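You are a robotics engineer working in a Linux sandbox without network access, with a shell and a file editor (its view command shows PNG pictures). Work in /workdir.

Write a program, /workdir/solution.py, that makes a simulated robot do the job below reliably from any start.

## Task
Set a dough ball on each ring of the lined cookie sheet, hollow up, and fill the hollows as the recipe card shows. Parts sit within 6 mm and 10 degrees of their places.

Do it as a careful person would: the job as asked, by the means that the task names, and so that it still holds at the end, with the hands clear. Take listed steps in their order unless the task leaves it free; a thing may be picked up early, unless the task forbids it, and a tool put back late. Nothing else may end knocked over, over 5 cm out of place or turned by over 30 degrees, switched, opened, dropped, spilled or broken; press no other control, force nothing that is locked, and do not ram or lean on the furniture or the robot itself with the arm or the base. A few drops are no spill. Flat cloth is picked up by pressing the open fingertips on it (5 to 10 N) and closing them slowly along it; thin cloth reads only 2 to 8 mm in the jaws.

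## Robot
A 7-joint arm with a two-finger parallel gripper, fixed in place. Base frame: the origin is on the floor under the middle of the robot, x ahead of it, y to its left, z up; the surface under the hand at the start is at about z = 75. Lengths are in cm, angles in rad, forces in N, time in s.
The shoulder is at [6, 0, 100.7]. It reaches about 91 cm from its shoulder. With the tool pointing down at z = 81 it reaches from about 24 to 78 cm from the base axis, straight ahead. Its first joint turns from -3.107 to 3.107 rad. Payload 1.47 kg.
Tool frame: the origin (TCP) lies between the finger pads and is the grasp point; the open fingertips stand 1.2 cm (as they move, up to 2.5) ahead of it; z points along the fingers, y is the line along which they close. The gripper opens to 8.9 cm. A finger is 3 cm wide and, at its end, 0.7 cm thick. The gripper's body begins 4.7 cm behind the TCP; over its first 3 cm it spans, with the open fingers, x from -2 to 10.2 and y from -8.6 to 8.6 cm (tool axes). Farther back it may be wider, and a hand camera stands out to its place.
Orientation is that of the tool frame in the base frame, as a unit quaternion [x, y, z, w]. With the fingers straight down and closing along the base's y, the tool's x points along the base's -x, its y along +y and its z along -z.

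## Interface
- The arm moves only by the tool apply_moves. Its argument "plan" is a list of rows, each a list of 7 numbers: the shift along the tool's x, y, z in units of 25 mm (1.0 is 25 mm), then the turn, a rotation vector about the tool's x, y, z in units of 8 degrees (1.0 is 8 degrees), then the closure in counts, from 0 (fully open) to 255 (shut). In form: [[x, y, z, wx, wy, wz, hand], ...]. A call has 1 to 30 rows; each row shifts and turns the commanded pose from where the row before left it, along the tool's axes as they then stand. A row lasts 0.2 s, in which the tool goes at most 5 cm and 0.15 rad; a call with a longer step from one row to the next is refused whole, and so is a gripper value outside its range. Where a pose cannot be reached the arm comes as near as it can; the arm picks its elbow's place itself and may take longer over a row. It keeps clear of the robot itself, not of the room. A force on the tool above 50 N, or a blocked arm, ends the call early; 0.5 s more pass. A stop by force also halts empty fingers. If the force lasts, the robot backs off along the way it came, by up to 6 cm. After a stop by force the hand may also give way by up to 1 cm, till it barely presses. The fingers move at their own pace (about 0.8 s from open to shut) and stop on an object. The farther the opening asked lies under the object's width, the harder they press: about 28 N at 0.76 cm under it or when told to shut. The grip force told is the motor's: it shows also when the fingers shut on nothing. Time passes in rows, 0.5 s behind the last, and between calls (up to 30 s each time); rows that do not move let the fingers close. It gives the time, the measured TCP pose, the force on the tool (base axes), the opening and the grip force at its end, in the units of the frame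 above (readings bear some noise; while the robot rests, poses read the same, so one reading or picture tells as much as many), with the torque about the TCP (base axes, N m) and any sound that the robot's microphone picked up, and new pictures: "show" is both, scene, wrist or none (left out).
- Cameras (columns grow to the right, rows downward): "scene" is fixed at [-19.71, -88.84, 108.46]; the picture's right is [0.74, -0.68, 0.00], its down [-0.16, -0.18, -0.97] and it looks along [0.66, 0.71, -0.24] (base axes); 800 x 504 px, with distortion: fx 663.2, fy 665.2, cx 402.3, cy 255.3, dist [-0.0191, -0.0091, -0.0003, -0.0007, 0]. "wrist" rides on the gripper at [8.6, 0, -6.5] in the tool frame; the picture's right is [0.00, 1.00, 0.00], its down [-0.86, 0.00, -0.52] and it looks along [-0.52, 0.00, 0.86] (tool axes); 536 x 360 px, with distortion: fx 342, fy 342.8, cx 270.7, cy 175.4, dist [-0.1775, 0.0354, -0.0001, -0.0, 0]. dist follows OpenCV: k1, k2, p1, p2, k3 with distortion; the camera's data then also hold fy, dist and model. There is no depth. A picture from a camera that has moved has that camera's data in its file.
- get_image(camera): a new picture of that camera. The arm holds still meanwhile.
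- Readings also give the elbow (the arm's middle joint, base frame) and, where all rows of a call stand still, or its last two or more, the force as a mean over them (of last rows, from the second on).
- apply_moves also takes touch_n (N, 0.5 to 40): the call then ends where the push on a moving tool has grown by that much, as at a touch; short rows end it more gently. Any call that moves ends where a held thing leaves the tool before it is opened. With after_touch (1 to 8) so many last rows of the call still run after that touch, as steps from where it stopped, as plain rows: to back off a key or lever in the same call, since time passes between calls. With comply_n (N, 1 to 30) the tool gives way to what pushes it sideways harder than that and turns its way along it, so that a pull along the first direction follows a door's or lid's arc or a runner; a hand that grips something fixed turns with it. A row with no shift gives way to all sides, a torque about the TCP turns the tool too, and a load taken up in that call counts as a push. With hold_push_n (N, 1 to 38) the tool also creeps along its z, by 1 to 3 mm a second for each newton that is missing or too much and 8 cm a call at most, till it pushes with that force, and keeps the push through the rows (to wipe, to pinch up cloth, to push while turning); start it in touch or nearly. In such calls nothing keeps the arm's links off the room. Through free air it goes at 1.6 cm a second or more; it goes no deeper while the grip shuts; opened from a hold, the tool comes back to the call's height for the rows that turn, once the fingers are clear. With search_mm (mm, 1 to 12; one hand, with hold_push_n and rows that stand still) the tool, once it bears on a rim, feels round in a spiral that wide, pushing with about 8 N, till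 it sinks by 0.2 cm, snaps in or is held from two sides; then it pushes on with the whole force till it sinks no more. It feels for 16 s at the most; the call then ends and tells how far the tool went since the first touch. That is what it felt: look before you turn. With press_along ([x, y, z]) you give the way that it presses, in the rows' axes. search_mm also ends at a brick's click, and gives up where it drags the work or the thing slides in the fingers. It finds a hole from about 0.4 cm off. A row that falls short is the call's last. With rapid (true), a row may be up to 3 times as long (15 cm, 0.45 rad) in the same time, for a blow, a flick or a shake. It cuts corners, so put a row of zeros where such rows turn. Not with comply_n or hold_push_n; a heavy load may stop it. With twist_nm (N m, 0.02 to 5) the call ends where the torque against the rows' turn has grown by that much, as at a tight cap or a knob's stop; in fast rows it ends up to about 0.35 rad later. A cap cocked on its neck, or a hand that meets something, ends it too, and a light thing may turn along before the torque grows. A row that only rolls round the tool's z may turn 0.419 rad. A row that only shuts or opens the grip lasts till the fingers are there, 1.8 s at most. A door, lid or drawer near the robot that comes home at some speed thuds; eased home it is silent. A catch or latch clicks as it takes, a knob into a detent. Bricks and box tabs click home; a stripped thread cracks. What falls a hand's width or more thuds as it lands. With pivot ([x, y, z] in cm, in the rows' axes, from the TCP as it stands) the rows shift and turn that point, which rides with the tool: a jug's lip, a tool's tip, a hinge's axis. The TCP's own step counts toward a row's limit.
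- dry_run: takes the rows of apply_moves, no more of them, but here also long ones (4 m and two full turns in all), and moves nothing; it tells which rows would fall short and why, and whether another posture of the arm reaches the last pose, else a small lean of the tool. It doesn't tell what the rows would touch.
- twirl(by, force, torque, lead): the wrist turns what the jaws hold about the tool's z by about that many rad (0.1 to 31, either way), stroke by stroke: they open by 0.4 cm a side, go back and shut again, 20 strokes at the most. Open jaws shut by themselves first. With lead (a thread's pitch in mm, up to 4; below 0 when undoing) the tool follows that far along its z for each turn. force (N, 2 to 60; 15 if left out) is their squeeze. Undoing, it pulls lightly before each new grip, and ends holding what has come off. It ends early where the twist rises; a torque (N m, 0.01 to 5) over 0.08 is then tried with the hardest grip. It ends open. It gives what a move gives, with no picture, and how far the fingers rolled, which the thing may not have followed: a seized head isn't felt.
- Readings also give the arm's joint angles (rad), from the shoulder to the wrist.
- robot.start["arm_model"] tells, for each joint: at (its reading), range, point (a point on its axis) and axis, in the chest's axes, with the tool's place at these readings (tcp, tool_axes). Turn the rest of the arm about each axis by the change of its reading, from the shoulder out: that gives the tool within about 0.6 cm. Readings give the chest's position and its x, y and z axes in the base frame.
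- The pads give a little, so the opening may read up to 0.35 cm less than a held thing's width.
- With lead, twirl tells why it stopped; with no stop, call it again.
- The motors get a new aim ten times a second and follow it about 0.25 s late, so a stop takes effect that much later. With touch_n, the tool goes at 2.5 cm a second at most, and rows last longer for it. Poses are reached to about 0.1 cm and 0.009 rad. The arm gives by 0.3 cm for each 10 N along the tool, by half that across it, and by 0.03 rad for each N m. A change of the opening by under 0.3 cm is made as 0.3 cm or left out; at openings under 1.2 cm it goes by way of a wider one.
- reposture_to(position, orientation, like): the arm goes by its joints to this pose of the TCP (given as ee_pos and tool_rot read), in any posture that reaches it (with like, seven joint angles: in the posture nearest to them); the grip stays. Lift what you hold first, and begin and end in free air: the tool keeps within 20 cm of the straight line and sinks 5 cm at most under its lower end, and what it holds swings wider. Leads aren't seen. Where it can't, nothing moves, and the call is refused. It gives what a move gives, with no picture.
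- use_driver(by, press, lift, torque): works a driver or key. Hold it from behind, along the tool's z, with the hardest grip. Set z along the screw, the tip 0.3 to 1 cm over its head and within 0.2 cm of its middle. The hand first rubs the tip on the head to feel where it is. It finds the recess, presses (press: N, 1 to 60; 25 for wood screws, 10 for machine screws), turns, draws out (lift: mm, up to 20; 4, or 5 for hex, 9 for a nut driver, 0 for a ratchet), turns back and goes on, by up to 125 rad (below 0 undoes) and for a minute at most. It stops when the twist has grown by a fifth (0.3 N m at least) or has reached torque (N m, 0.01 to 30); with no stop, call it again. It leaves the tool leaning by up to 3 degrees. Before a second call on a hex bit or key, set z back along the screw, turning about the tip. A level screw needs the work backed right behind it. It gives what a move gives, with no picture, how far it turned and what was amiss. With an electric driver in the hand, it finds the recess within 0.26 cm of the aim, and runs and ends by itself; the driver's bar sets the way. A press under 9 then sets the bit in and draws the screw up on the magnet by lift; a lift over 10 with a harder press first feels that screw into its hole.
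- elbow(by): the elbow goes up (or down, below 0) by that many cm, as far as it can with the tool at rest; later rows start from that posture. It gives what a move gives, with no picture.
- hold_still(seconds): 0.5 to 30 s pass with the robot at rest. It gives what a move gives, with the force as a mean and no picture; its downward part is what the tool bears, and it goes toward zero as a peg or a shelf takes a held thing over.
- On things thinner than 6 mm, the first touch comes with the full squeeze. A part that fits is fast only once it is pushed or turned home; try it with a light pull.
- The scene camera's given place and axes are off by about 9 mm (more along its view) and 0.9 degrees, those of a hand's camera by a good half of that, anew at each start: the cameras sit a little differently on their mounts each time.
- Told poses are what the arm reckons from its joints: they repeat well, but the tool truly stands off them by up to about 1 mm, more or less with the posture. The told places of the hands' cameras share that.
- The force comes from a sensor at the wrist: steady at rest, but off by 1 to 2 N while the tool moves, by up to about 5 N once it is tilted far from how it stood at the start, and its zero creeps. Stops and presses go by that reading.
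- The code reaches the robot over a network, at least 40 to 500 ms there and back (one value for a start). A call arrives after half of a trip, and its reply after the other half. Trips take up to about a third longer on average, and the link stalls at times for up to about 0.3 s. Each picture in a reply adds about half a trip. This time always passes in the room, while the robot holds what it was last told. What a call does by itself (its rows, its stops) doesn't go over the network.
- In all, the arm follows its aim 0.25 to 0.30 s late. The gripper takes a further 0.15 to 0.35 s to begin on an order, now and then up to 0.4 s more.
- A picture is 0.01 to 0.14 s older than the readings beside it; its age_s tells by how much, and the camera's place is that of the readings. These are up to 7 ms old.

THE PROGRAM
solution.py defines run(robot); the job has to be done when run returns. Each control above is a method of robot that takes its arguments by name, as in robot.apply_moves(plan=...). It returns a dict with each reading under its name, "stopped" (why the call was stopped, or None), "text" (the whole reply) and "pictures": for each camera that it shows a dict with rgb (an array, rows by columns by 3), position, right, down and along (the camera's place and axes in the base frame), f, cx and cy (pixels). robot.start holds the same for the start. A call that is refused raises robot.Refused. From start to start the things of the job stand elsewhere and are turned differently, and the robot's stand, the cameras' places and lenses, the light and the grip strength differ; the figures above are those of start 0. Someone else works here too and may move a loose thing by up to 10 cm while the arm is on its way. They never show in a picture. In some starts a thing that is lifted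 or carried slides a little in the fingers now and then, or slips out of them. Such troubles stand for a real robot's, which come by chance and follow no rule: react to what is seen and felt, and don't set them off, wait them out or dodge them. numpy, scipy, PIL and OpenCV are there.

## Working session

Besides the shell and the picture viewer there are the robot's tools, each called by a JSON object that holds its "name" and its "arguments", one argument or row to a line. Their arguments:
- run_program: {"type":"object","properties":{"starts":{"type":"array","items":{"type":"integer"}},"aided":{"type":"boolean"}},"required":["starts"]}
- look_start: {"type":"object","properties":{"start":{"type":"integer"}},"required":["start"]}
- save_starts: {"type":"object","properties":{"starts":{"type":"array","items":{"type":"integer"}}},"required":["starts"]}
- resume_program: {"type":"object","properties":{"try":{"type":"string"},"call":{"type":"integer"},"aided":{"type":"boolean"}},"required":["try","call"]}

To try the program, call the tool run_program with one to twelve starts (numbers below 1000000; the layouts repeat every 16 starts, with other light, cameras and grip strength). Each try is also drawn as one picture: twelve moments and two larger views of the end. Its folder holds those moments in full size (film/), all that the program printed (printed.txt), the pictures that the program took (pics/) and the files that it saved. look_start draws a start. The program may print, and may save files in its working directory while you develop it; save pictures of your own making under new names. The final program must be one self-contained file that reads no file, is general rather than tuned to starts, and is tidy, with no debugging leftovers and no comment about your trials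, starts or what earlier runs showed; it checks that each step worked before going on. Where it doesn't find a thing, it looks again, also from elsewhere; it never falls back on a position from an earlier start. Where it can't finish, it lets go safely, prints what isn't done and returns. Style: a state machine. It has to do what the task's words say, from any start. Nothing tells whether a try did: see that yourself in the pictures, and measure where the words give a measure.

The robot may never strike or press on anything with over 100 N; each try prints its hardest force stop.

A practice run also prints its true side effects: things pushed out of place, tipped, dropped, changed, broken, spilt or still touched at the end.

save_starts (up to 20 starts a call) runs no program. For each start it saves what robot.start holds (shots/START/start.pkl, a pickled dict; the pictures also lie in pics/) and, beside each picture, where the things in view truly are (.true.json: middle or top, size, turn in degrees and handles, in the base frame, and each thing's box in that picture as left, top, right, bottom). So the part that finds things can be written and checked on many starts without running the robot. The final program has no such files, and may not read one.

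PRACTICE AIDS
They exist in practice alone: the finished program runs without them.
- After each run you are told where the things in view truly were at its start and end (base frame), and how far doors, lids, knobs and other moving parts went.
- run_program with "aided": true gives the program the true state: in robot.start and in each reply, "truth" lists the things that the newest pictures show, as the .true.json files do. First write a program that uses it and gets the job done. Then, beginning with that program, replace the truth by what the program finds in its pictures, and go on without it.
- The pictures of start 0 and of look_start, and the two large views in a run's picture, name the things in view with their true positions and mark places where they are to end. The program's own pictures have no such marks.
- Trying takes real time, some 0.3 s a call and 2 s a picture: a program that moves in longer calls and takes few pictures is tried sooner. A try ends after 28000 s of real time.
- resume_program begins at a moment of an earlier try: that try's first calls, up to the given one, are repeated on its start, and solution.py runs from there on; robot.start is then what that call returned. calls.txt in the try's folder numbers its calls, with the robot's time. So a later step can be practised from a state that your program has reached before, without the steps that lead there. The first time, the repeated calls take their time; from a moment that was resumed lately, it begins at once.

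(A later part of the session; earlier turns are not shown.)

```bash
cd /workdir && cat > solution.py <<'E'
import numpy as np
def run(robot):
    f=open('dbg.txt','w',buffering=1)
    def cl(gap): return float(np.clip(255*(1-gap/8.9),0,255))
    z0=robot.start['ee_pos'][2]; S={'r':robot.start}
    def go(g,n=1,dz=0):
        r=S['r']=robot.apply_moves(plan=[[0,0,dz/2.5/n,0,0,0,cl(g)]]*n,show='none')
        return r['finger_gap'],r['finger_force'],bool(r['stopped'])
    def settle(g):
        a=go(g); n=0
        while n<8:
            b=go(g)
            if not a[2] and not b[2] and abs(a[0]-b[0])<.06 and abs(a[1]-b[1])<1.5: break
            a=b; n+=1
        return '%.2f/%.1f%s'%(b[0],b[1],'!'*n)
    def lift(g):
        a=go(g,5,-1.5); b=go(g,1)
        for _ in range(3):
            if abs(S['r']['ee_pos'][2]-z0)>.08: go(g,5,S['r']['ee_pos'][2]-z0)
        return 'L' + ('!' if a[2] or b[2] else '')
    for name,seq in (('two-step',(3.9,3.56)),('light',(3.75,)),('direct',(3.56,))):
        out=[]
        for k in range(20):
            go(5.7); out.append(' '.join([settle(g) for g in seq]+[lift(seq[-1])]))
        f.write(name+': '+' | '.join(out)+'\n')
    go(5.7)
E
```

```text
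(no output)
```

{"name": "resume_program", "arguments": {
  "try": "013_start6",
  "call": 69
}}

```text
start 6: the program ran to its end; ended at 906 s after 476 calls; force stops 0; side effects: tp ball8 broken; picture: runs/018_start6/film.png
truly, at the start (base frame, cm): lined cookie sheet middle [44.3, -25.0, 75.7], turned -90.0 degrees; thumbprint dough ball middle [29.2, 21.9, 76.9], turned -160.0 degrees; thumbprint dough ball middle [33.7, 12.0, 77.2], turned -41.0 degrees; thumbprint dough ball middle [33.9, 5.1, 77.2], turned 6.0 degrees; thumbprint dough ball middle [40.3, 19.1, 77.2], turned 53.0 degrees; thumbprint dough ball middle [33.5, -4.2, 77.2], turned -165.0 degrees; thumbprint dough ball middle [40.5, 12.2, 77.2], turned 147.0 degrees; thumbprint dough ball middle [40.8, 5.3, 77.2], turned -166.0 degrees; thumbprint dough ball middle [47.1, 19.2, 77.2], turned 100.0 degrees; thumbprint dough ball middle [47.4, -3.9, 77.2], turned 70.0 degrees; thumbprint dough ball middle [48.1, 3.2, 77.2], turned -70.0 degrees; hazelnut middle [33.8, -51.7, 76.6], turned 136.0 degrees; candied cherry middle [35.7, -66.1, 75.8], turned -152.0 degrees; white chocolate drop middle [48.3, -65.2, 75.8], turned -22.0 degrees; white chocolate drop middle [41.5, -61.4, 76.6], turned 13.0 degrees; hazelnut middle [47.8, -51.5, 75.7], turned -64.0 degrees
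truly, at the end (base frame, cm): lined cookie sheet middle [44.3, -25.0, 75.7], turned -90.0 degrees; thumbprint dough ball middle [29.0, 21.9, 76.8], turned -160.0 degrees; thumbprint dough ball middle [33.7, 12.0, 77.2], turned -41.0 degrees; thumbprint dough ball middle [34.0, 5.1, 77.2], turned 6.0 degrees; thumbprint dough ball middle [40.3, 19.1, 77.2], turned 53.0 degrees; thumbprint dough ball middle [33.5, -4.2, 77.2], turned -165.0 degrees; thumbprint dough ball middle [40.6, 12.2, 77.2], turned 147.0 degrees; thumbprint dough ball middle [40.8, 5.4, 77.2], turned -166.0 degrees; thumbprint dough ball middle [42.3, -0.6, 77.2], turned 70.0 degrees; thumbprint dough ball middle [48.1, 3.2, 77.2], turned -70.0 degrees; hazelnut middle [33.8, -51.7, 76.6], turned 136.0 degrees; candied cherry middle [35.7, -66.1, 75.8], turned -152.0 degrees; white chocolate drop middle [48.3, -65.2, 75.8], turned -22.0 degrees; white chocolate drop middle [41.5, -61.4, 76.6], turned 13.0 degrees; hazelnut middle [47.8, -51.5, 75.7], turned -64.0 degrees; candied cherry middle [42.2, -51.0, 76.6], turned 73.0 degrees
```

{"name": "resume_program", "arguments": {
  "try": "008_start5",
  "call": 69
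}}

```text
start 5: the program ran to its end; ended at 655 s after 421 calls; force stops 0; side effects: tp ball4 broken; picture: runs/019_start5/film.png
truly, at the start (base frame, cm): lined cookie sheet middle [48.1, 27.6, 75.7], turned -45.0 degrees; thumbprint dough ball middle [33.0, 51.3, 77.2], turned 21.0 degrees; thumbprint dough ball middle [19.8, 41.8, 77.2], turned 49.0 degrees; thumbprint dough ball middle [18.6, 54.3, 77.2], turned 136.0 degrees; thumbprint dough ball middle [24.5, 33.2, 77.2], turned -24.0 degrees; thumbprint dough ball middle [25.9, 57.4, 77.2], turned 149.0 degrees; thumbprint dough ball middle [25.3, 48.2, 77.2], turned -13.0 degrees; thumbprint dough ball middle [20.4, 63.7, 77.2], turned 29.0 degrees; thumbprint dough ball middle [31.7, 43.4, 77.2], turned 41.0 degrees; thumbprint dough ball middle [12.7, 58.6, 77.2], turned 114.0 degrees; hazelnut middle [52.2, 5.1, 75.8], turned 23.0 degrees; candied cherry middle [73.8, 1.8, 76.6], turned -38.0 degrees; white chocolate drop middle [63.0, 7.6, 76.6], turned 87.0 degrees; white chocolate drop middle [78.5, 8.3, 75.8], turned 123.0 degrees; hazelnut middle [64.1, 13.8, 76.6], turned -171.0 degrees; candied cherry middle [56.5, 9.4, 75.8], turned 165.0 degrees
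truly, at the end (base frame, cm): lined cookie sheet middle [48.1, 27.6, 75.7], turned -45.0 degrees; thumbprint dough ball middle [33.0, 51.3, 77.2], turned 21.0 degrees; thumbprint dough ball middle [19.8, 41.8, 77.2], turned 49.0 degrees; thumbprint dough ball middle [18.7, 54.3, 77.2], turned 136.0 degrees; thumbprint dough ball middle [24.4, 33.3, 77.2], turned -21.0 degrees; thumbprint dough ball middle [25.9, 57.4, 77.2], turned 149.0 degrees; thumbprint dough ball middle [25.3, 48.3, 77.2], turned -13.0 degrees; thumbprint dough ball middle [20.4, 63.7, 77.2], turned 29.0 degrees; thumbprint dough ball middle [25.1, 41.6, 77.2], turned 43.0 degrees; hazelnut middle [52.2, 5.1, 75.8], turned 23.0 degrees; candied cherry middle [73.8, 1.8, 76.6], turned -38.0 degrees; white chocolate drop middle [63.0, 7.6, 76.6], turned 87.0 degrees; white chocolate drop middle [78.5, 8.3, 75.8], turned 123.0 degrees; hazelnut middle [64.1, 13.8, 76.6], turned -171.0 degrees; candied cherry middle [56.5, 9.4, 75.8], turned 165.0 degrees; hazelnut middle [65.1, -5.1, 76.6], turned -55.0 degrees
```

```bash
cd /workdir && for r in $(ls -d runs/* | tail -2); do echo $r; cat $r/dbg.txt; done
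```

```text
runs/018_start6
two-step: 3.96/2.2!! 3.67/4.4! L | 3.92/1.2 3.64/3.0!! L | 3.89/0.8 3.67/2.2!!! L | 3.96/0.7 3.64/2.1!! L | 3.92/0.2 3.64/2.8!!!!! L | 3.92/0.5 3.64/2.8!!! L | 3.92/0.4 3.56/3.0! L | 3.92/0.1 3.64/2.9!!! L | 3.92/0.4 3.64/2.5! L | 3.92/0.4 3.60/3.2!!!! L | 3.92/1.2 3.49/4.5 L | 3.89/0.9 3.49/4.4 L | 3.92/1.0 3.64/2.4! L | 3.92/0.6 3.64/2.7!!! L | 3.92/0.0 3.64/2.6 L | 3.92/0.1 3.53/4.9 L | 3.92/1.3 3.60/2.9! L | 3.92/0.8 3.64/2.5!! L | 3.92/0.5 3.64/2.5!!!!! L | 3.92/0.4 3.64/2.7!!!! L
light: 3.82/1.5 L | 3.67/2.1 L | 3.85/1.2! L | 3.74/1.9 L | 3.67/2.1 L | 3.85/1.2! L | 3.74/1.8 L | 3.67/2.2 L | 3.67/1.7 L | 3.67/1.8 L | 3.67/2.3 L | 3.67/2.1 L | 3.85/1.3!! L | 3.74/1.9 L | 3.85/0.6! L | 3.85/0.9! L | 3.74/1.5 L | 3.82/1.7!! L | 3.74/1.1 L | 3.67/2.1 L
direct: 3.64/2.8!! L | 3.64/3.2 L | 3.60/2.4!! L | 3.56/3.3!! L | 3.56/3.2!!! L | 3.64/2.5 L | 3.64/2.9 L | 3.64/2.4 L | 3.64/2.9 L | 3.56/3.2!!!! L | 3.64/2.9 L | 3.64/2.8 L | 3.64/2.7 L | 3.64/2.6 L | 3.64/2.7 L | 3.64/2.6 L | 3.64/2.6 L | 3.64/2.3 L | 3.56/3.2!! L | 3.60/2.9!!! L
runs/019_start5
two-step: 3.95/1.8 3.67/5.5 L | 3.95/1.9 3.75/4.6 L | 3.95/2.4 3.67/5.4 L | 3.89/1.7 3.67/5.3 L | 3.95/1.8 3.67/3.3!! L | 3.92/1.0 3.61/3.1!! L | 3.92/1.3 3.56/4.0 L | 3.89/1.1 3.61/2.8 L | 3.92/1.2 3.56/3.3 L | 3.92/1.3 3.64/2.3 L | 3.95/1.1 3.61/3.5 L | 3.92/1.1 3.67/2.4 L | 3.89/1.2 3.61/3.0 L | 3.95/0.7 3.61/3.6 L | 3.92/0.9 3.61/2.3 L | 3.95/1.6 3.61/3.6 L | 3.89/1.5 3.61/2.8 L | 3.92/0.8 3.56/3.0 L | 3.92/1.0 3.61/2.6 L | 3.92/0.8 3.56/3.5 L
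light: 3.81/1.4!!! L | 3.81/1.0! L | 3.81/1.0! L | 3.72/1.9 L | 3.75/1.5 L | 3.81/0.9 L | 3.72/2.2 L | 3.72/1.9 L | 3.75/1.6 L | 3.75/1.3!! L | 3.75/1.6! L | 3.81/0.4!! L | 3.72/1.5 L | 3.75/1.5 L | 3.81/1.4 L | 3.75/1.7 L | 3.81/0.8 L | 3.75/1.2 L | 3.81/0.8 L | 3.72/2.2 L
direct: 3.64/2.5!! L | 3.64/2.6 L | 3.64/2.6 L | 3.64/2.3 L | 3.64/2.7 L | 3.64/2.4 L | 3.64/3.4 L | 3.64/2.8 L | 3.64/2.8 L | 3.64/3.3 L | 3.64/3.1 L | 3.64/3.3 L | 3.64/2.7 L | 3.64/2.7 L | 3.64/3.0 L | 3.64/2.6 L | 3.64/3.1 L | 3.64/2.5 L | 3.64/2.7 L | 3.64/2.6 L
```

```bash
cd /workdir && grep -A11 "GRASP.*cherry" runs/013_start6/dbg.txt | cut -c1-110; cat > solution.py <<'E'
import numpy as np
def run(robot):
    f=open('dbg.txt','w',buffering=1)
    def cl(gap): return float(np.clip(255*(1-gap/8.9),0,255))
    def go(g,n=1):
        r=robot.apply_moves(plan=[[0,0,0,0,0,0,cl(g)]]*n,show='none')
        return '%.2f/%.1f%s'%(r['finger_gap'],r['finger_force'],'!' if r['stopped'] else '')
    for T,n in ((1.38,30),(1.3,4),(1.22,4),(1.38,2),(1.1,3),(1.38,2),(0.95,3),(1.38,2)):
        out=[]
        for k in range(n):
            go(3.1); out.append(go(T)+' '+go(T,1 if n>5 else 20))
        f.write('%.2f: '%T+' | '.join(out)+'\n')
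    go(3.1)
E
```

```text
#308 t=698 APPROACH -> GRASP (0.3s) cherry [ 42.1  -50.8   76.59] uv [25.94 -2.11] tilt 0 goal [ 0.  -6.5] off
     #309 apply 5 ee [ 42.13 -50.82  81.87] F [0.6, -0.5, 0.4] gap 3.1 sq 0.0  
     #310 apply 17 ee [ 42.07 -50.79  78.64] F [0.8, -0.4, 0.2] gap 3.1 sq 0.1  
     #311 apply 1 ee [ 42.07 -50.78  78.63] F [0.8, -0.4, 0.2] gap 1.66 sq 10.8  
     #312 apply 1 ee [ 42.07 -50.78  78.63] F [0.8, -0.3, 0.1] gap 1.66 sq 10.2  
#312 t=709 GRASP -> CARRY (0.0s) 
     #313 apply 7 ee [ 42.09 -50.8   82.24] F [1.0, -0.4, 0.0] gap 1.66 sq 10.6  
     #314 apply 16 ee [ 37.69 -24.82  82.21] F [0.8, -0.4, -0.1] gap 1.66 sq 10.4  
#315 t=715 CARRY -> SET_DOWN (0.1s)  | swing -4.70 lean 0.00 gap 3.1 offs [0.   0.   2.05] cost 4.94
     #316 apply 1 ee [ 37.69 -24.87  82.22] F [0.8, -0.4, 0.1] gap 1.66 sq 11.0  
     #317 apply 4 ee [ 37.72 -24.98  81.31] F [0.7, -0.3, 0.2] gap 1.66 sq 10.7  
     #318 apply 10 ee [ 37.78 -25.02  80.3 ] F [0.8, -0.4, 0.2] gap 1.66 sq 10.9  
--
#324 t=733 APPROACH -> GRASP (0.4s) cherry [ 35.65 -65.83  75.78] uv [40.97 -8.56] tilt 0 goal [0.  6.4] off 4
     #325 apply 5 ee [ 35.58 -65.95  81.07] F [0.9, -0.3, 0.3] gap 3.17 sq 0.0  
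     #326 apply 17 ee [ 35.51 -66.07  77.73] F [0.7, -0.3, -0.2] gap 3.17 sq 0.2  
     #327 apply 1 ee [ 35.53 -66.07  77.74] F [0.9, -0.3, 0.3] gap 1.66 sq 7.5  
     #328 apply 1 ee [ 35.53 -66.07  77.74] F [0.8, -0.2, 0.2] gap 1.66 sq 7.4  
#328 t=745 GRASP -> CARRY (0.0s) 
     #329 apply 8 ee [ 35.46 -66.04  82.29] F [0.7, -0.4, 0.1] gap 1.66 sq 7.1  
     #330 apply 28 ee [ 50.45 -25.17  82.13] F [0.7, -0.5, 0.0] gap 1.58 sq 6.9  
#331 t=754 CARRY -> SET_DOWN (0.1s)  | swing -5.01 lean 0.00 gap 3.1 offs [-0.35  0.    2.05] cost 4.92
     #332 apply 1 ee [ 50.42 -25.16  82.11] F [0.8, -0.3, 0.0] gap 1.58 sq 7.0  
     #333 apply 3 ee [ 50.39 -25.12  81.16] F [1.0, -0.3, 0.1] gap 1.58 sq 6.6  
     #334 apply 10 ee [ 50.45 -25.12  80.18] F [0.9, -0.4, 0.1] gap 1.58 sq 7.1  
```

```bash
cd /workdir && cat solution.py && ls runs | tail -5 && wc -l src/*.py
```

```text
import numpy as np
def run(robot):
    f=open('dbg.txt','w',buffering=1)
    def cl(gap): return float(np.clip(255*(1-gap/8.9),0,255))
    def go(g,n=1):
        r=robot.apply_moves(plan=[[0,0,0,0,0,0,cl(g)]]*n,show='none')
        return '%.2f/%.1f%s'%(r['finger_gap'],r['finger_force'],'!' if r['stopped'] else '')
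    for T,n in ((1.38,30),(1.3,4),(1.22,4),(1.38,2),(1.1,3),(1.38,2),(0.95,3),(1.38,2)):
        out=[]
        for k in range(n):
            go(3.1); out.append(go(T)+' '+go(T,1 if n>5 else 20))
        f.write('%.2f: '%T+' | '.join(out)+'\n')
    go(3.1)
015_start5
016_start5
017_start5
018_start6
019_start5
  319 src/a_base.py
  140 src/b_sheet.py
  347 src/c_things.py
  102 src/d_plan.py
  461 src/e_job.py
 1369 total
```

```bash
cd /workdir && cat src/a_base.py src/b_sheet.py
```

```text
"""Thumbprint cookies: a dough ball on each ring of the sheet, each hollow filled as the card shows.

Lengths are in cm, angles in rad, forces in N, all in the robot's base frame.
"""
from dataclasses import dataclass, field
from enum import Enum, auto
from functools import cached_property
from itertools import product

import cv2
import numpy as np
from scipy import ndimage
from scipy.optimize import least_squares
from scipy.spatial.transform import Rotation

UP = np.array([0.0, 0.0, 1.0])
TABLE_Z = 75.0
LINER_Z = TABLE_Z + 0.4
PLATTER_Z = TABLE_Z + 0.8
BOARD_Z = TABLE_Z + 1.0
RIM_Z = TABLE_Z + 1.4

# The 3-4-3 pattern that sheet and card share: (to the right, away or up), in pitches.
PATTERN = np.array([(x, row * np.sqrt(0.75))
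                    for row, xs in ((1, (-1, 0, 1)), (0, (-1.5, -0.5, 0.5, 1.5)), (-1, (-1, 0, 1)))
                    for x in xs])
RING_PITCH = 7.4
RING_RADIUS = 2.63

SHOULDER = np.array([6.0, 0.0, 100.7])
FULL_GAP = 8.9
CAMERA_AT = np.array([8.6, 0.0, -6.5])
CAMERA_PITCH = 0.543


def unit(v):
    return v / np.maximum(np.linalg.norm(v, axis=-1, keepdims=True), 1e-9)


def direction(angle):
    return np.stack([np.cos(angle), np.sin(angle), np.zeros_like(angle)], -1)


def turned(rotvec):
    return cv2.Rodrigues(np.asarray(rotvec, float))[0]


def wrapped(angle):
    return (angle + np.pi) % (2 * np.pi) - np.pi


def azimuth(point):
    return np.arctan2(point[1] - SHOULDER[1], point[0] - SHOULDER[0])


def at_height(point, z):
    return np.array([point[0], point[1], z])


def apart(a, b):
    """Distance as seen from above."""
    return np.linalg.norm(np.asarray(a)[..., :2] - np.asarray(b)[..., :2], axis=-1)


def sample(image, pixels):
    """The image at these (column, row) places, 0 outside it."""
    flat = np.asarray(pixels, np.float32).reshape(-1, 2)
    padded = np.concatenate([flat, np.zeros((-len(flat) % 1024, 2), np.float32)]).reshape(-1, 1024, 2)
    values = cv2.remap(image, padded, None, cv2.INTER_LINEAR)
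    return values.reshape((-1,) + image.shape[2:])[:len(flat)].reshape(pixels.shape[:-1] + image.shape[2:])


def plane_grid(centre, half, step, z):
    span = np.arange(-half, half + step / 2, step)
    x, y = np.meshgrid(centre[0] + span, centre[1] + span, indexing="ij")
    return np.stack([x, y, np.full_like(x, z)], -1)


def peaks(score, window, least):
    """Indices of the local maxima above a level, the highest first."""
    found = np.argwhere((score == ndimage.maximum_filter(score, window)) & (score > least))
    return [tuple(i) for i in found[np.argsort(-score[tuple(found.T)])]]


# ---------------------------------------------------------------- the hand

@dataclass
class Pose:
    """A tool pose: the way the hand camera looks out (heading), then a lean off the vertical."""
    point: np.ndarray
    heading: float
    lean: np.ndarray = field(default_factory=lambda: np.zeros(3))

    @property
    def axes(self):
        c, s = np.cos(self.heading), np.sin(self.heading)
        return turned(self.lean) @ np.array([[-c, -s, 0.0], [-s, c, 0.0], [0.0, 0.0, -1.0]])

    def shifted(self, by):
        return Pose(self.point + by, self.heading, self.lean)

    def at_z(self, z):
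        return Pose(at_height(self.point, z), self.heading, self.lean)

    @property
    def swing(self):
        """The heading as the last joint feels it: counted from the line that runs out from the shoulder."""
        return self.heading - azimuth(self.point)

    def toward(self, other, part):
        point = self.point + part * (other.point - self.point)
        return Pose(point, azimuth(point) + self.swing + part * (other.swing - self.swing),
                    self.lean + part * (other.lean - self.lean))

    def in_reach(self):
        """Whether the wrist lies within the arm's span, with some to spare."""
        along = self.axes[:, 2]
        out = self.point - 24.7 * along - SHOULDER
        return np.linalg.norm(out - 7.6 * unit(out - (out @ along) * along)) < 63.3

    def drawn_in(self):
        """This pose, drawn toward the shoulder as far as is needed to reach it."""
        pose = self
        while not pose.in_reach() and apart(pose.point, SHOULDER) > 25:
            pose = pose.shifted(-direction(azimuth(pose.point)))
        return pose


def lean_toward(angle, amount):
    """The lean that swings the fingertips out in this direction."""
    return amount * direction(angle - np.pi / 2)


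def tip_length(gap):
    """How far the fingertips stand ahead of the TCP; they swing on links."""
    return np.sqrt(5.5 ** 2 - (gap / 2 - 0.9) ** 2) - 3.0


def finger_boxes(gap):
    """One finger as boxes in the tool frame: (half width, inner y, outer y, rear z, front z)."""
    tip, inner = tip_length(gap), gap / 2
    return [(1.5, inner, inner + 0.75, tip - 3.6, tip), (1.6, inner, inner + 1.5, tip - 6.0, tip - 2.6)]


class View:
    """A picture of the hand camera, its told place corrected by the mounting error."""

    def __init__(self, picture, mount, gap, liner=(190.0, 190.0, 175.0)):
        self.rgb = picture["rgb"].astype(np.float32)
        self.liner = np.array(liner, np.float32)
        self.focal = np.array([picture["f"], picture.get("fy", picture["f"])])
        self.centre = np.array([picture["cx"], picture["cy"]])
        self.dist = np.array(picture.get("dist", np.zeros(5)), float)
        self.told_place = np.array(picture["position"], float)
        self.told_axes = Rotation.from_matrix(
            np.column_stack([picture[k] for k in ("right", "down", "along")])).as_matrix()
        self.gap = gap
        self.remount(mount)

    def remount(self, mount):
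        self.place = self.told_place + self.told_axes @ mount[:3]
        self.axes = self.told_axes @ turned(mount[3:])
        pitch = turned([0.0, -CAMERA_PITCH, 0.0]) @ turned([0.0, 0.0, np.pi / 2])
        self.tool_axes = self.told_axes @ pitch.T
        self.tool_point = self.told_place - self.tool_axes @ CAMERA_AT
        self.free = self.outside_fingers()

    @cached_property
    def tones(self):
        """Each pixel's lightness, redness and blueness, as logarithms relative to the liner's colour."""
        red, green, blue = np.log(cv2.GaussianBlur(self.rgb, (0, 0), 0.7) / self.liner + 0.01).transpose(2, 0, 1)
        return np.dstack([green, red - green, blue - green])

    def outside_fingers(self):
        """1 where the picture shows the room, 0 on the fingers and the border."""
        free = np.zeros(self.rgb.shape[:2], np.uint8)
        free[2:-2, 2:-2] = 1
        for half, inner, outer, rear, front in finger_boxes(self.gap):
            for side in (-1, 1):
                corners = np.array([(x, side * y, z) for x in (-half - 0.15, half + 0.15)
                                    for y in (inner - 0.1, outer + 0.25) for z in (rear, front + 0.15)])
                outline = self.project(self.tool_point + corners @ self.tool_axes.T)
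                cv2.fillConvexPoly(free, cv2.convexHull(outline.round().astype(np.int32)), 0)
        return free.astype(np.float32)

    def project(self, points):
        local = (points - self.place) @ self.axes
        depth = np.maximum(local[..., 2], 1e-3)
        x, y = local[..., 0] / depth, local[..., 1] / depth
        r2 = x * x + y * y
        k1, k2, p1, p2, k3 = self.dist
        lens = np.minimum(r2, 1.6)
        gain = 1 + lens * (k1 + lens * (k2 + lens * k3))
        bent = np.stack([x * gain + 2 * p1 * x * y + p2 * (lens + 2 * x * x),
                         y * gain + 2 * p2 * x * y + p1 * (lens + 2 * y * y)], -1)
        return np.clip(bent * self.focal + self.centre, -5000, 5000)

    def local_rays(self, pixels):
        normal = ((pixels - self.centre) / self.focal).reshape(-1, 1, 2).astype(float)
        flat = cv2.undistortPointsIter(normal, np.eye(3), self.dist, None, None, (3, 20, 1e-9))[:, 0]
        return unit(np.column_stack([flat, np.ones(len(flat))]))

    def rays(self, pixels):
        return self.local_rays(pixels) @ self.axes.T

    def sees(self, points):
        return sample(self.free, self.project(points)) > 0.99


def on_plane(origin, rays, z):
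    return origin + rays * ((z - origin[2]) / rays[..., 2:])


class Blocked(Exception):
    """A move through what should be free air was stopped."""


class Arm:
    """Moves by poses, keeps the newest readings and takes pictures."""

    def __init__(self, robot):
        self.robot = robot
        self.mount = np.zeros(6)
        self.liner = (190.0, 190.0, 175.0)
        self.closure = 0.0
        self.reading = robot.start
        self.pose = self.measured(0.0)

    @property
    def gap(self):
        return self.reading["finger_gap"]

    @property
    def squeeze(self):
        return self.reading["finger_force"]

    def measured(self, heading_near):
        axes = Rotation.from_quat(self.reading["tool_rot"]).as_matrix()
        swing = np.cross(-UP, axes[:, 2])
        lean = unit(swing) * np.arctan2(np.linalg.norm(swing), -axes[2, 2])
        back = turned(-lean) @ axes[:, 0]
        heading = heading_near + wrapped(np.arctan2(-back[1], -back[0]) - heading_near)
        return Pose(np.array(self.reading["ee_pos"], float), heading, lean)

    def move(self, *way, step=3.0, gap=None, touch=None):
        """Go through these poses; False if the move ended early."""
        if gap is not None:
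            self.closure = float(np.clip(255 * (1 - gap / FULL_GAP), 0, 255))
        poses = [self.pose]
        for goal in way:
            start = poses[-1]
            count = max(1, int(np.ceil(np.linalg.norm(goal.point - start.point) / step)))
            while True:
                leg = [start.toward(goal, i / count) for i in range(count + 1)]
                if all(abs(b.heading - a.heading) + np.linalg.norm(b.lean - a.lean) < 0.14 for a, b in zip(leg, leg[1:])):
                    break
                count += 1
            poses += leg[1:]
        rows = [np.r_[a.axes.T @ (b.point - a.point) / 2.5,
                      Rotation.from_matrix(a.axes.T @ b.axes).as_rotvec(degrees=True) / 8,
                      self.closure].tolist() for a, b in zip(poses, poses[1:])]
        guard = {} if touch is None else {"touch_n": touch}
        for first in range(0, len(rows), 30):
            self.reading = self.robot.apply_moves(plan=rows[first:first + 30], show="none", **guard)
            self.pose = poses[min(first + 30, len(rows))]
            reached = self.measured(self.pose.heading)
            if self.reading["stopped"] or np.linalg.norm(reached.point - self.pose.point) > 0.7:
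                self.pose = reached
                return False
            if touch is None:
                self.pose = self.pose.toward(reached, 0.4)     # rows are relative, so errors would add up
        return True

    def travel(self, *way, **options):
        if not self.move(*way, **options):
            raise Blocked(self.reading["stopped"] or "a pose was not reached")

    def set_gap(self, gap):
        """Work the fingers where the hand stands; brushing a thing on the way may end the call early."""
        for _ in range(3):
            if self.move(self.pose, gap=gap):
                break

    def shut_to(self, gap):
        """Shut the fingers this far and wait till two readings agree."""
        self.set_gap(gap)
        for _ in range(6):
            width, squeeze = self.gap, self.squeeze
            if self.move(self.pose) and abs(self.gap - width) < 0.06 and abs(self.squeeze - squeeze) < 1.5:
                break

    def raise_elbow(self):
        """The arm lets its elbow drift to one side; bring it back up when it has."""
        if abs(self.reading["joint angles"][2]) > 0.7:
            self.reading = self.robot.elbow(by=25)

    def reposture(self, pose):
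        """Go to a pose with the elbow up and the wrist on the side of its range that the job uses."""
        around = azimuth(pose.point)
        like = [around, 0.0, 0.0, 1.9, 0.0, 1.3, around - pose.heading - np.pi]
        self.reading = self.robot.reposture_to(position=pose.point.tolist(), like=[float(q) for q in like],
                                               orientation=Rotation.from_matrix(pose.axes).as_quat().tolist())
        self.pose = self.measured(pose.heading)

    def look(self):
        picture = self.robot.get_image(camera="wrist")["pictures"]["wrist"]
        return View(picture, self.mount, self.gap, self.liner)


def viewpoint(target, height, swing, pitch=0.3):
    """The pose whose camera, this high over the table and this far off the vertical, looks at a target.

    swing is the heading, counted from the line that runs from the shoulder to the target.
    """
    heading = azimuth(target) + swing
    lean = lean_toward(heading, pitch - CAMERA_PITCH)
    camera = at_height(target, TABLE_Z + height) - direction(heading) * height * np.tan(pitch - 0.1)
    return Pose(camera - Pose(camera, heading, lean).axes @ CAMERA_AT, heading, lean).drawn_in()


# ---------------------------------------------------------------- the sheet

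@dataclass
class Sheet:
    """The sheet's middle, on its liner, and the direction across it, away from the robot."""
    centre: np.ndarray
    facing: float

    @property
    def axes(self):
        return np.array([direction(self.facing - np.pi / 2), direction(self.facing)])

    @property
    def rings(self):
        return self.point(PATTERN * RING_PITCH)

    def point(self, right_away):
        return self.centre + np.asarray(right_away, float) @ self.axes

    def local(self, points):
        return (points - self.centre) @ self.axes.T


def thin_lines(view):
    """How much darker each pixel is than what lies on both sides of it, where that is bright."""
    grey = cv2.GaussianBlur(view.rgb[..., 1:].mean(2), (0, 0), 0.6)
    ground = cv2.morphologyEx(grey, cv2.MORPH_CLOSE, np.ones((9, 9), np.uint8))
    return (ground - grey) / (ground + 25) * view.free


def ring_centres(view):
    """The middles of the printed rings that a view shows."""
    step = 0.2
    grid = plane_grid(on_plane(view.place, view.axes[:, 2], LINER_Z), 42, step, LINER_Z)
    lines = np.minimum(sample(thin_lines(view), view.project(grid)), 0.15)
    radius = np.hypot(*np.mgrid[-17:18, -17:18]) * step
    ring, beside = np.exp(-((radius - RING_RADIUS) / 0.16) ** 2), np.abs(radius - RING_RADIUS) < 0.7
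    score = cv2.filter2D(lines, -1, ring / ring.sum() - beside / beside.sum())
    return np.array([grid[i] for i in peaks(score, 15, max(0.012, 0.45 * score.max()))[:20]]).reshape(-1, 3)


def match_pattern(centres):
    """The sheet that explains most of these ring centres, and how many it explains."""
    best, most = None, 0
    model = PATTERN * RING_PITCH
    sides = [(a, b) for a in model for b in model if abs(np.linalg.norm(a - b) - RING_PITCH) < 0.1]
    for i, p in enumerate(centres):
        for q in centres[:i]:
            if abs(apart(p, q) - RING_PITCH) > 0.6:
                continue
            for a, b in sides:
                facing = np.arctan2(*(q - p)[1::-1]) - np.arctan2(*(b - a)[::-1]) + np.pi / 2
                sheet = Sheet(np.zeros(3), facing)
                sheet.centre = (p + q) / 2 - sheet.point((a + b) / 2)
                misses = apart(sheet.rings[:, None], centres[None]).min(1)
                count = np.sum(np.clip(1 - (misses / 1.5) ** 2, 0, 1))
                if count > most:
                    best, most = sheet, count
    if best is not None:
        best.facing = azimuth(best.centre) + wrapped(2 * (best.facing - azimuth(best.centre))) / 2
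    return best, most


def ring_points(view, sheet, reach):
    """Pixels on the printed rings, sought this far from where they should be, with their rings' numbers."""
    radii = RING_RADIUS + np.arange(-reach, reach + 0.01, 0.04)
    spokes = direction(np.linspace(0, 2 * np.pi, 24, endpoint=False))[:, None] * radii[:, None]
    pixels = view.project(sheet.rings[:, None, None] + spokes)
    line = sample(thin_lines(view), pixels)
    top = line.max(-1, keepdims=True)
    near_top = np.abs(radii - radii[line.argmax(-1)][..., None]) < 0.25
    weight = np.maximum(line - 0.4 * top, 0) * near_top + 1e-9
    good = (top[..., 0] > 0.06) & (sample(view.free, pixels).min(-1) > 0.99)
    return ((pixels * weight[..., None]).sum(2) / weight.sum(2)[..., None])[good], np.nonzero(good)[0]


def follow_sheet(view, sheet, reach=0.6):
    """The sheet as this view shows it near its last place, and the count of ring points that agree."""
    agree = 0
    for width in (reach, 0.4):
        pixels, ring = ring_points(view, sheet, width)
        if len(ring) < 12:
            return sheet, 0
        seen = on_plane(view.place, view.rays(pixels), LINER_Z)

        def moved(x, start=sheet):
            return Sheet(start.centre + (x[0], x[1], 0), start.facing + x[2] / 10)

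        fit = least_squares(lambda x: np.r_[apart(seen, moved(x).rings[ring]) - RING_RADIUS, 0.02 * x],
                            np.zeros(3), loss="cauchy", f_scale=0.1)
        sheet, agree = moved(fit.x), int(np.sum(np.abs(fit.fun[:-3]) < 0.15))
    return sheet, agree


def lies_still(view, sheet):
    """Whether the rings that a view shows are where this sheet has them."""
    pixels, ring = ring_points(view, sheet, 0.6)
    if len(ring) < 20:
        return True
    off = apart(on_plane(view.place, view.rays(pixels), LINER_Z), sheet.rings[ring]) - RING_RADIUS
    return np.mean(np.abs(off) < 0.25) > 0.55


def liner_colour(views, sheet):
    spots = (sheet.rings[:, None] + direction(np.arange(6.0))).reshape(-1, 3)
    return np.median(np.concatenate([sample(v.rgb, v.project(spots[v.sees(spots)])) for v in views]), 0)


def calibrate(views, sheet, mount):
    """Fit the camera's mounting error and the sheet's place to the rings in several views.

    Each view may be off by as much as the arm's told poses are. Also gives the worst of those errors.
    """
    sightings = []
    for view in views:
        view.remount(mount)
        pixels, ring = ring_points(view, follow_sheet(view, sheet, 1.0)[0], 0.5)
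        if len(ring) >= 40:
            sightings.append((view, view.local_rays(pixels), ring))
    if len(sightings) < max(2, len(views) - 1):
        return sheet, mount, np.inf
    mount_spread, pose_spread = np.repeat([0.5, 0.01], 3), np.repeat([0.06, 0.002], 3)

    def unpack(x):
        return Sheet(sheet.centre + (x[0], x[1], 0), sheet.facing + x[2] / 10), x[3:9] * mount_spread

    def errors(x):
        fitted, offset = unpack(x)
        rings, out = fitted.rings, [x[3:]]
        for (view, rays, ring), slack in zip(sightings, x[9:].reshape(-1, 6) * pose_spread):
            total = offset + slack
            seen = on_plane(view.told_place + view.told_axes @ total[:3],
                            rays @ (view.told_axes @ turned(total[3:])).T, LINER_Z)
            out.append(np.arcsinh((apart(seen, rings[ring]) - RING_RADIUS) / 0.03))
        return np.concatenate(out)

    x = least_squares(errors, np.r_[np.zeros(3), mount / mount_spread, np.zeros(6 * len(sightings))]).x
    return *unpack(x), np.abs(x[9:]).max()
```

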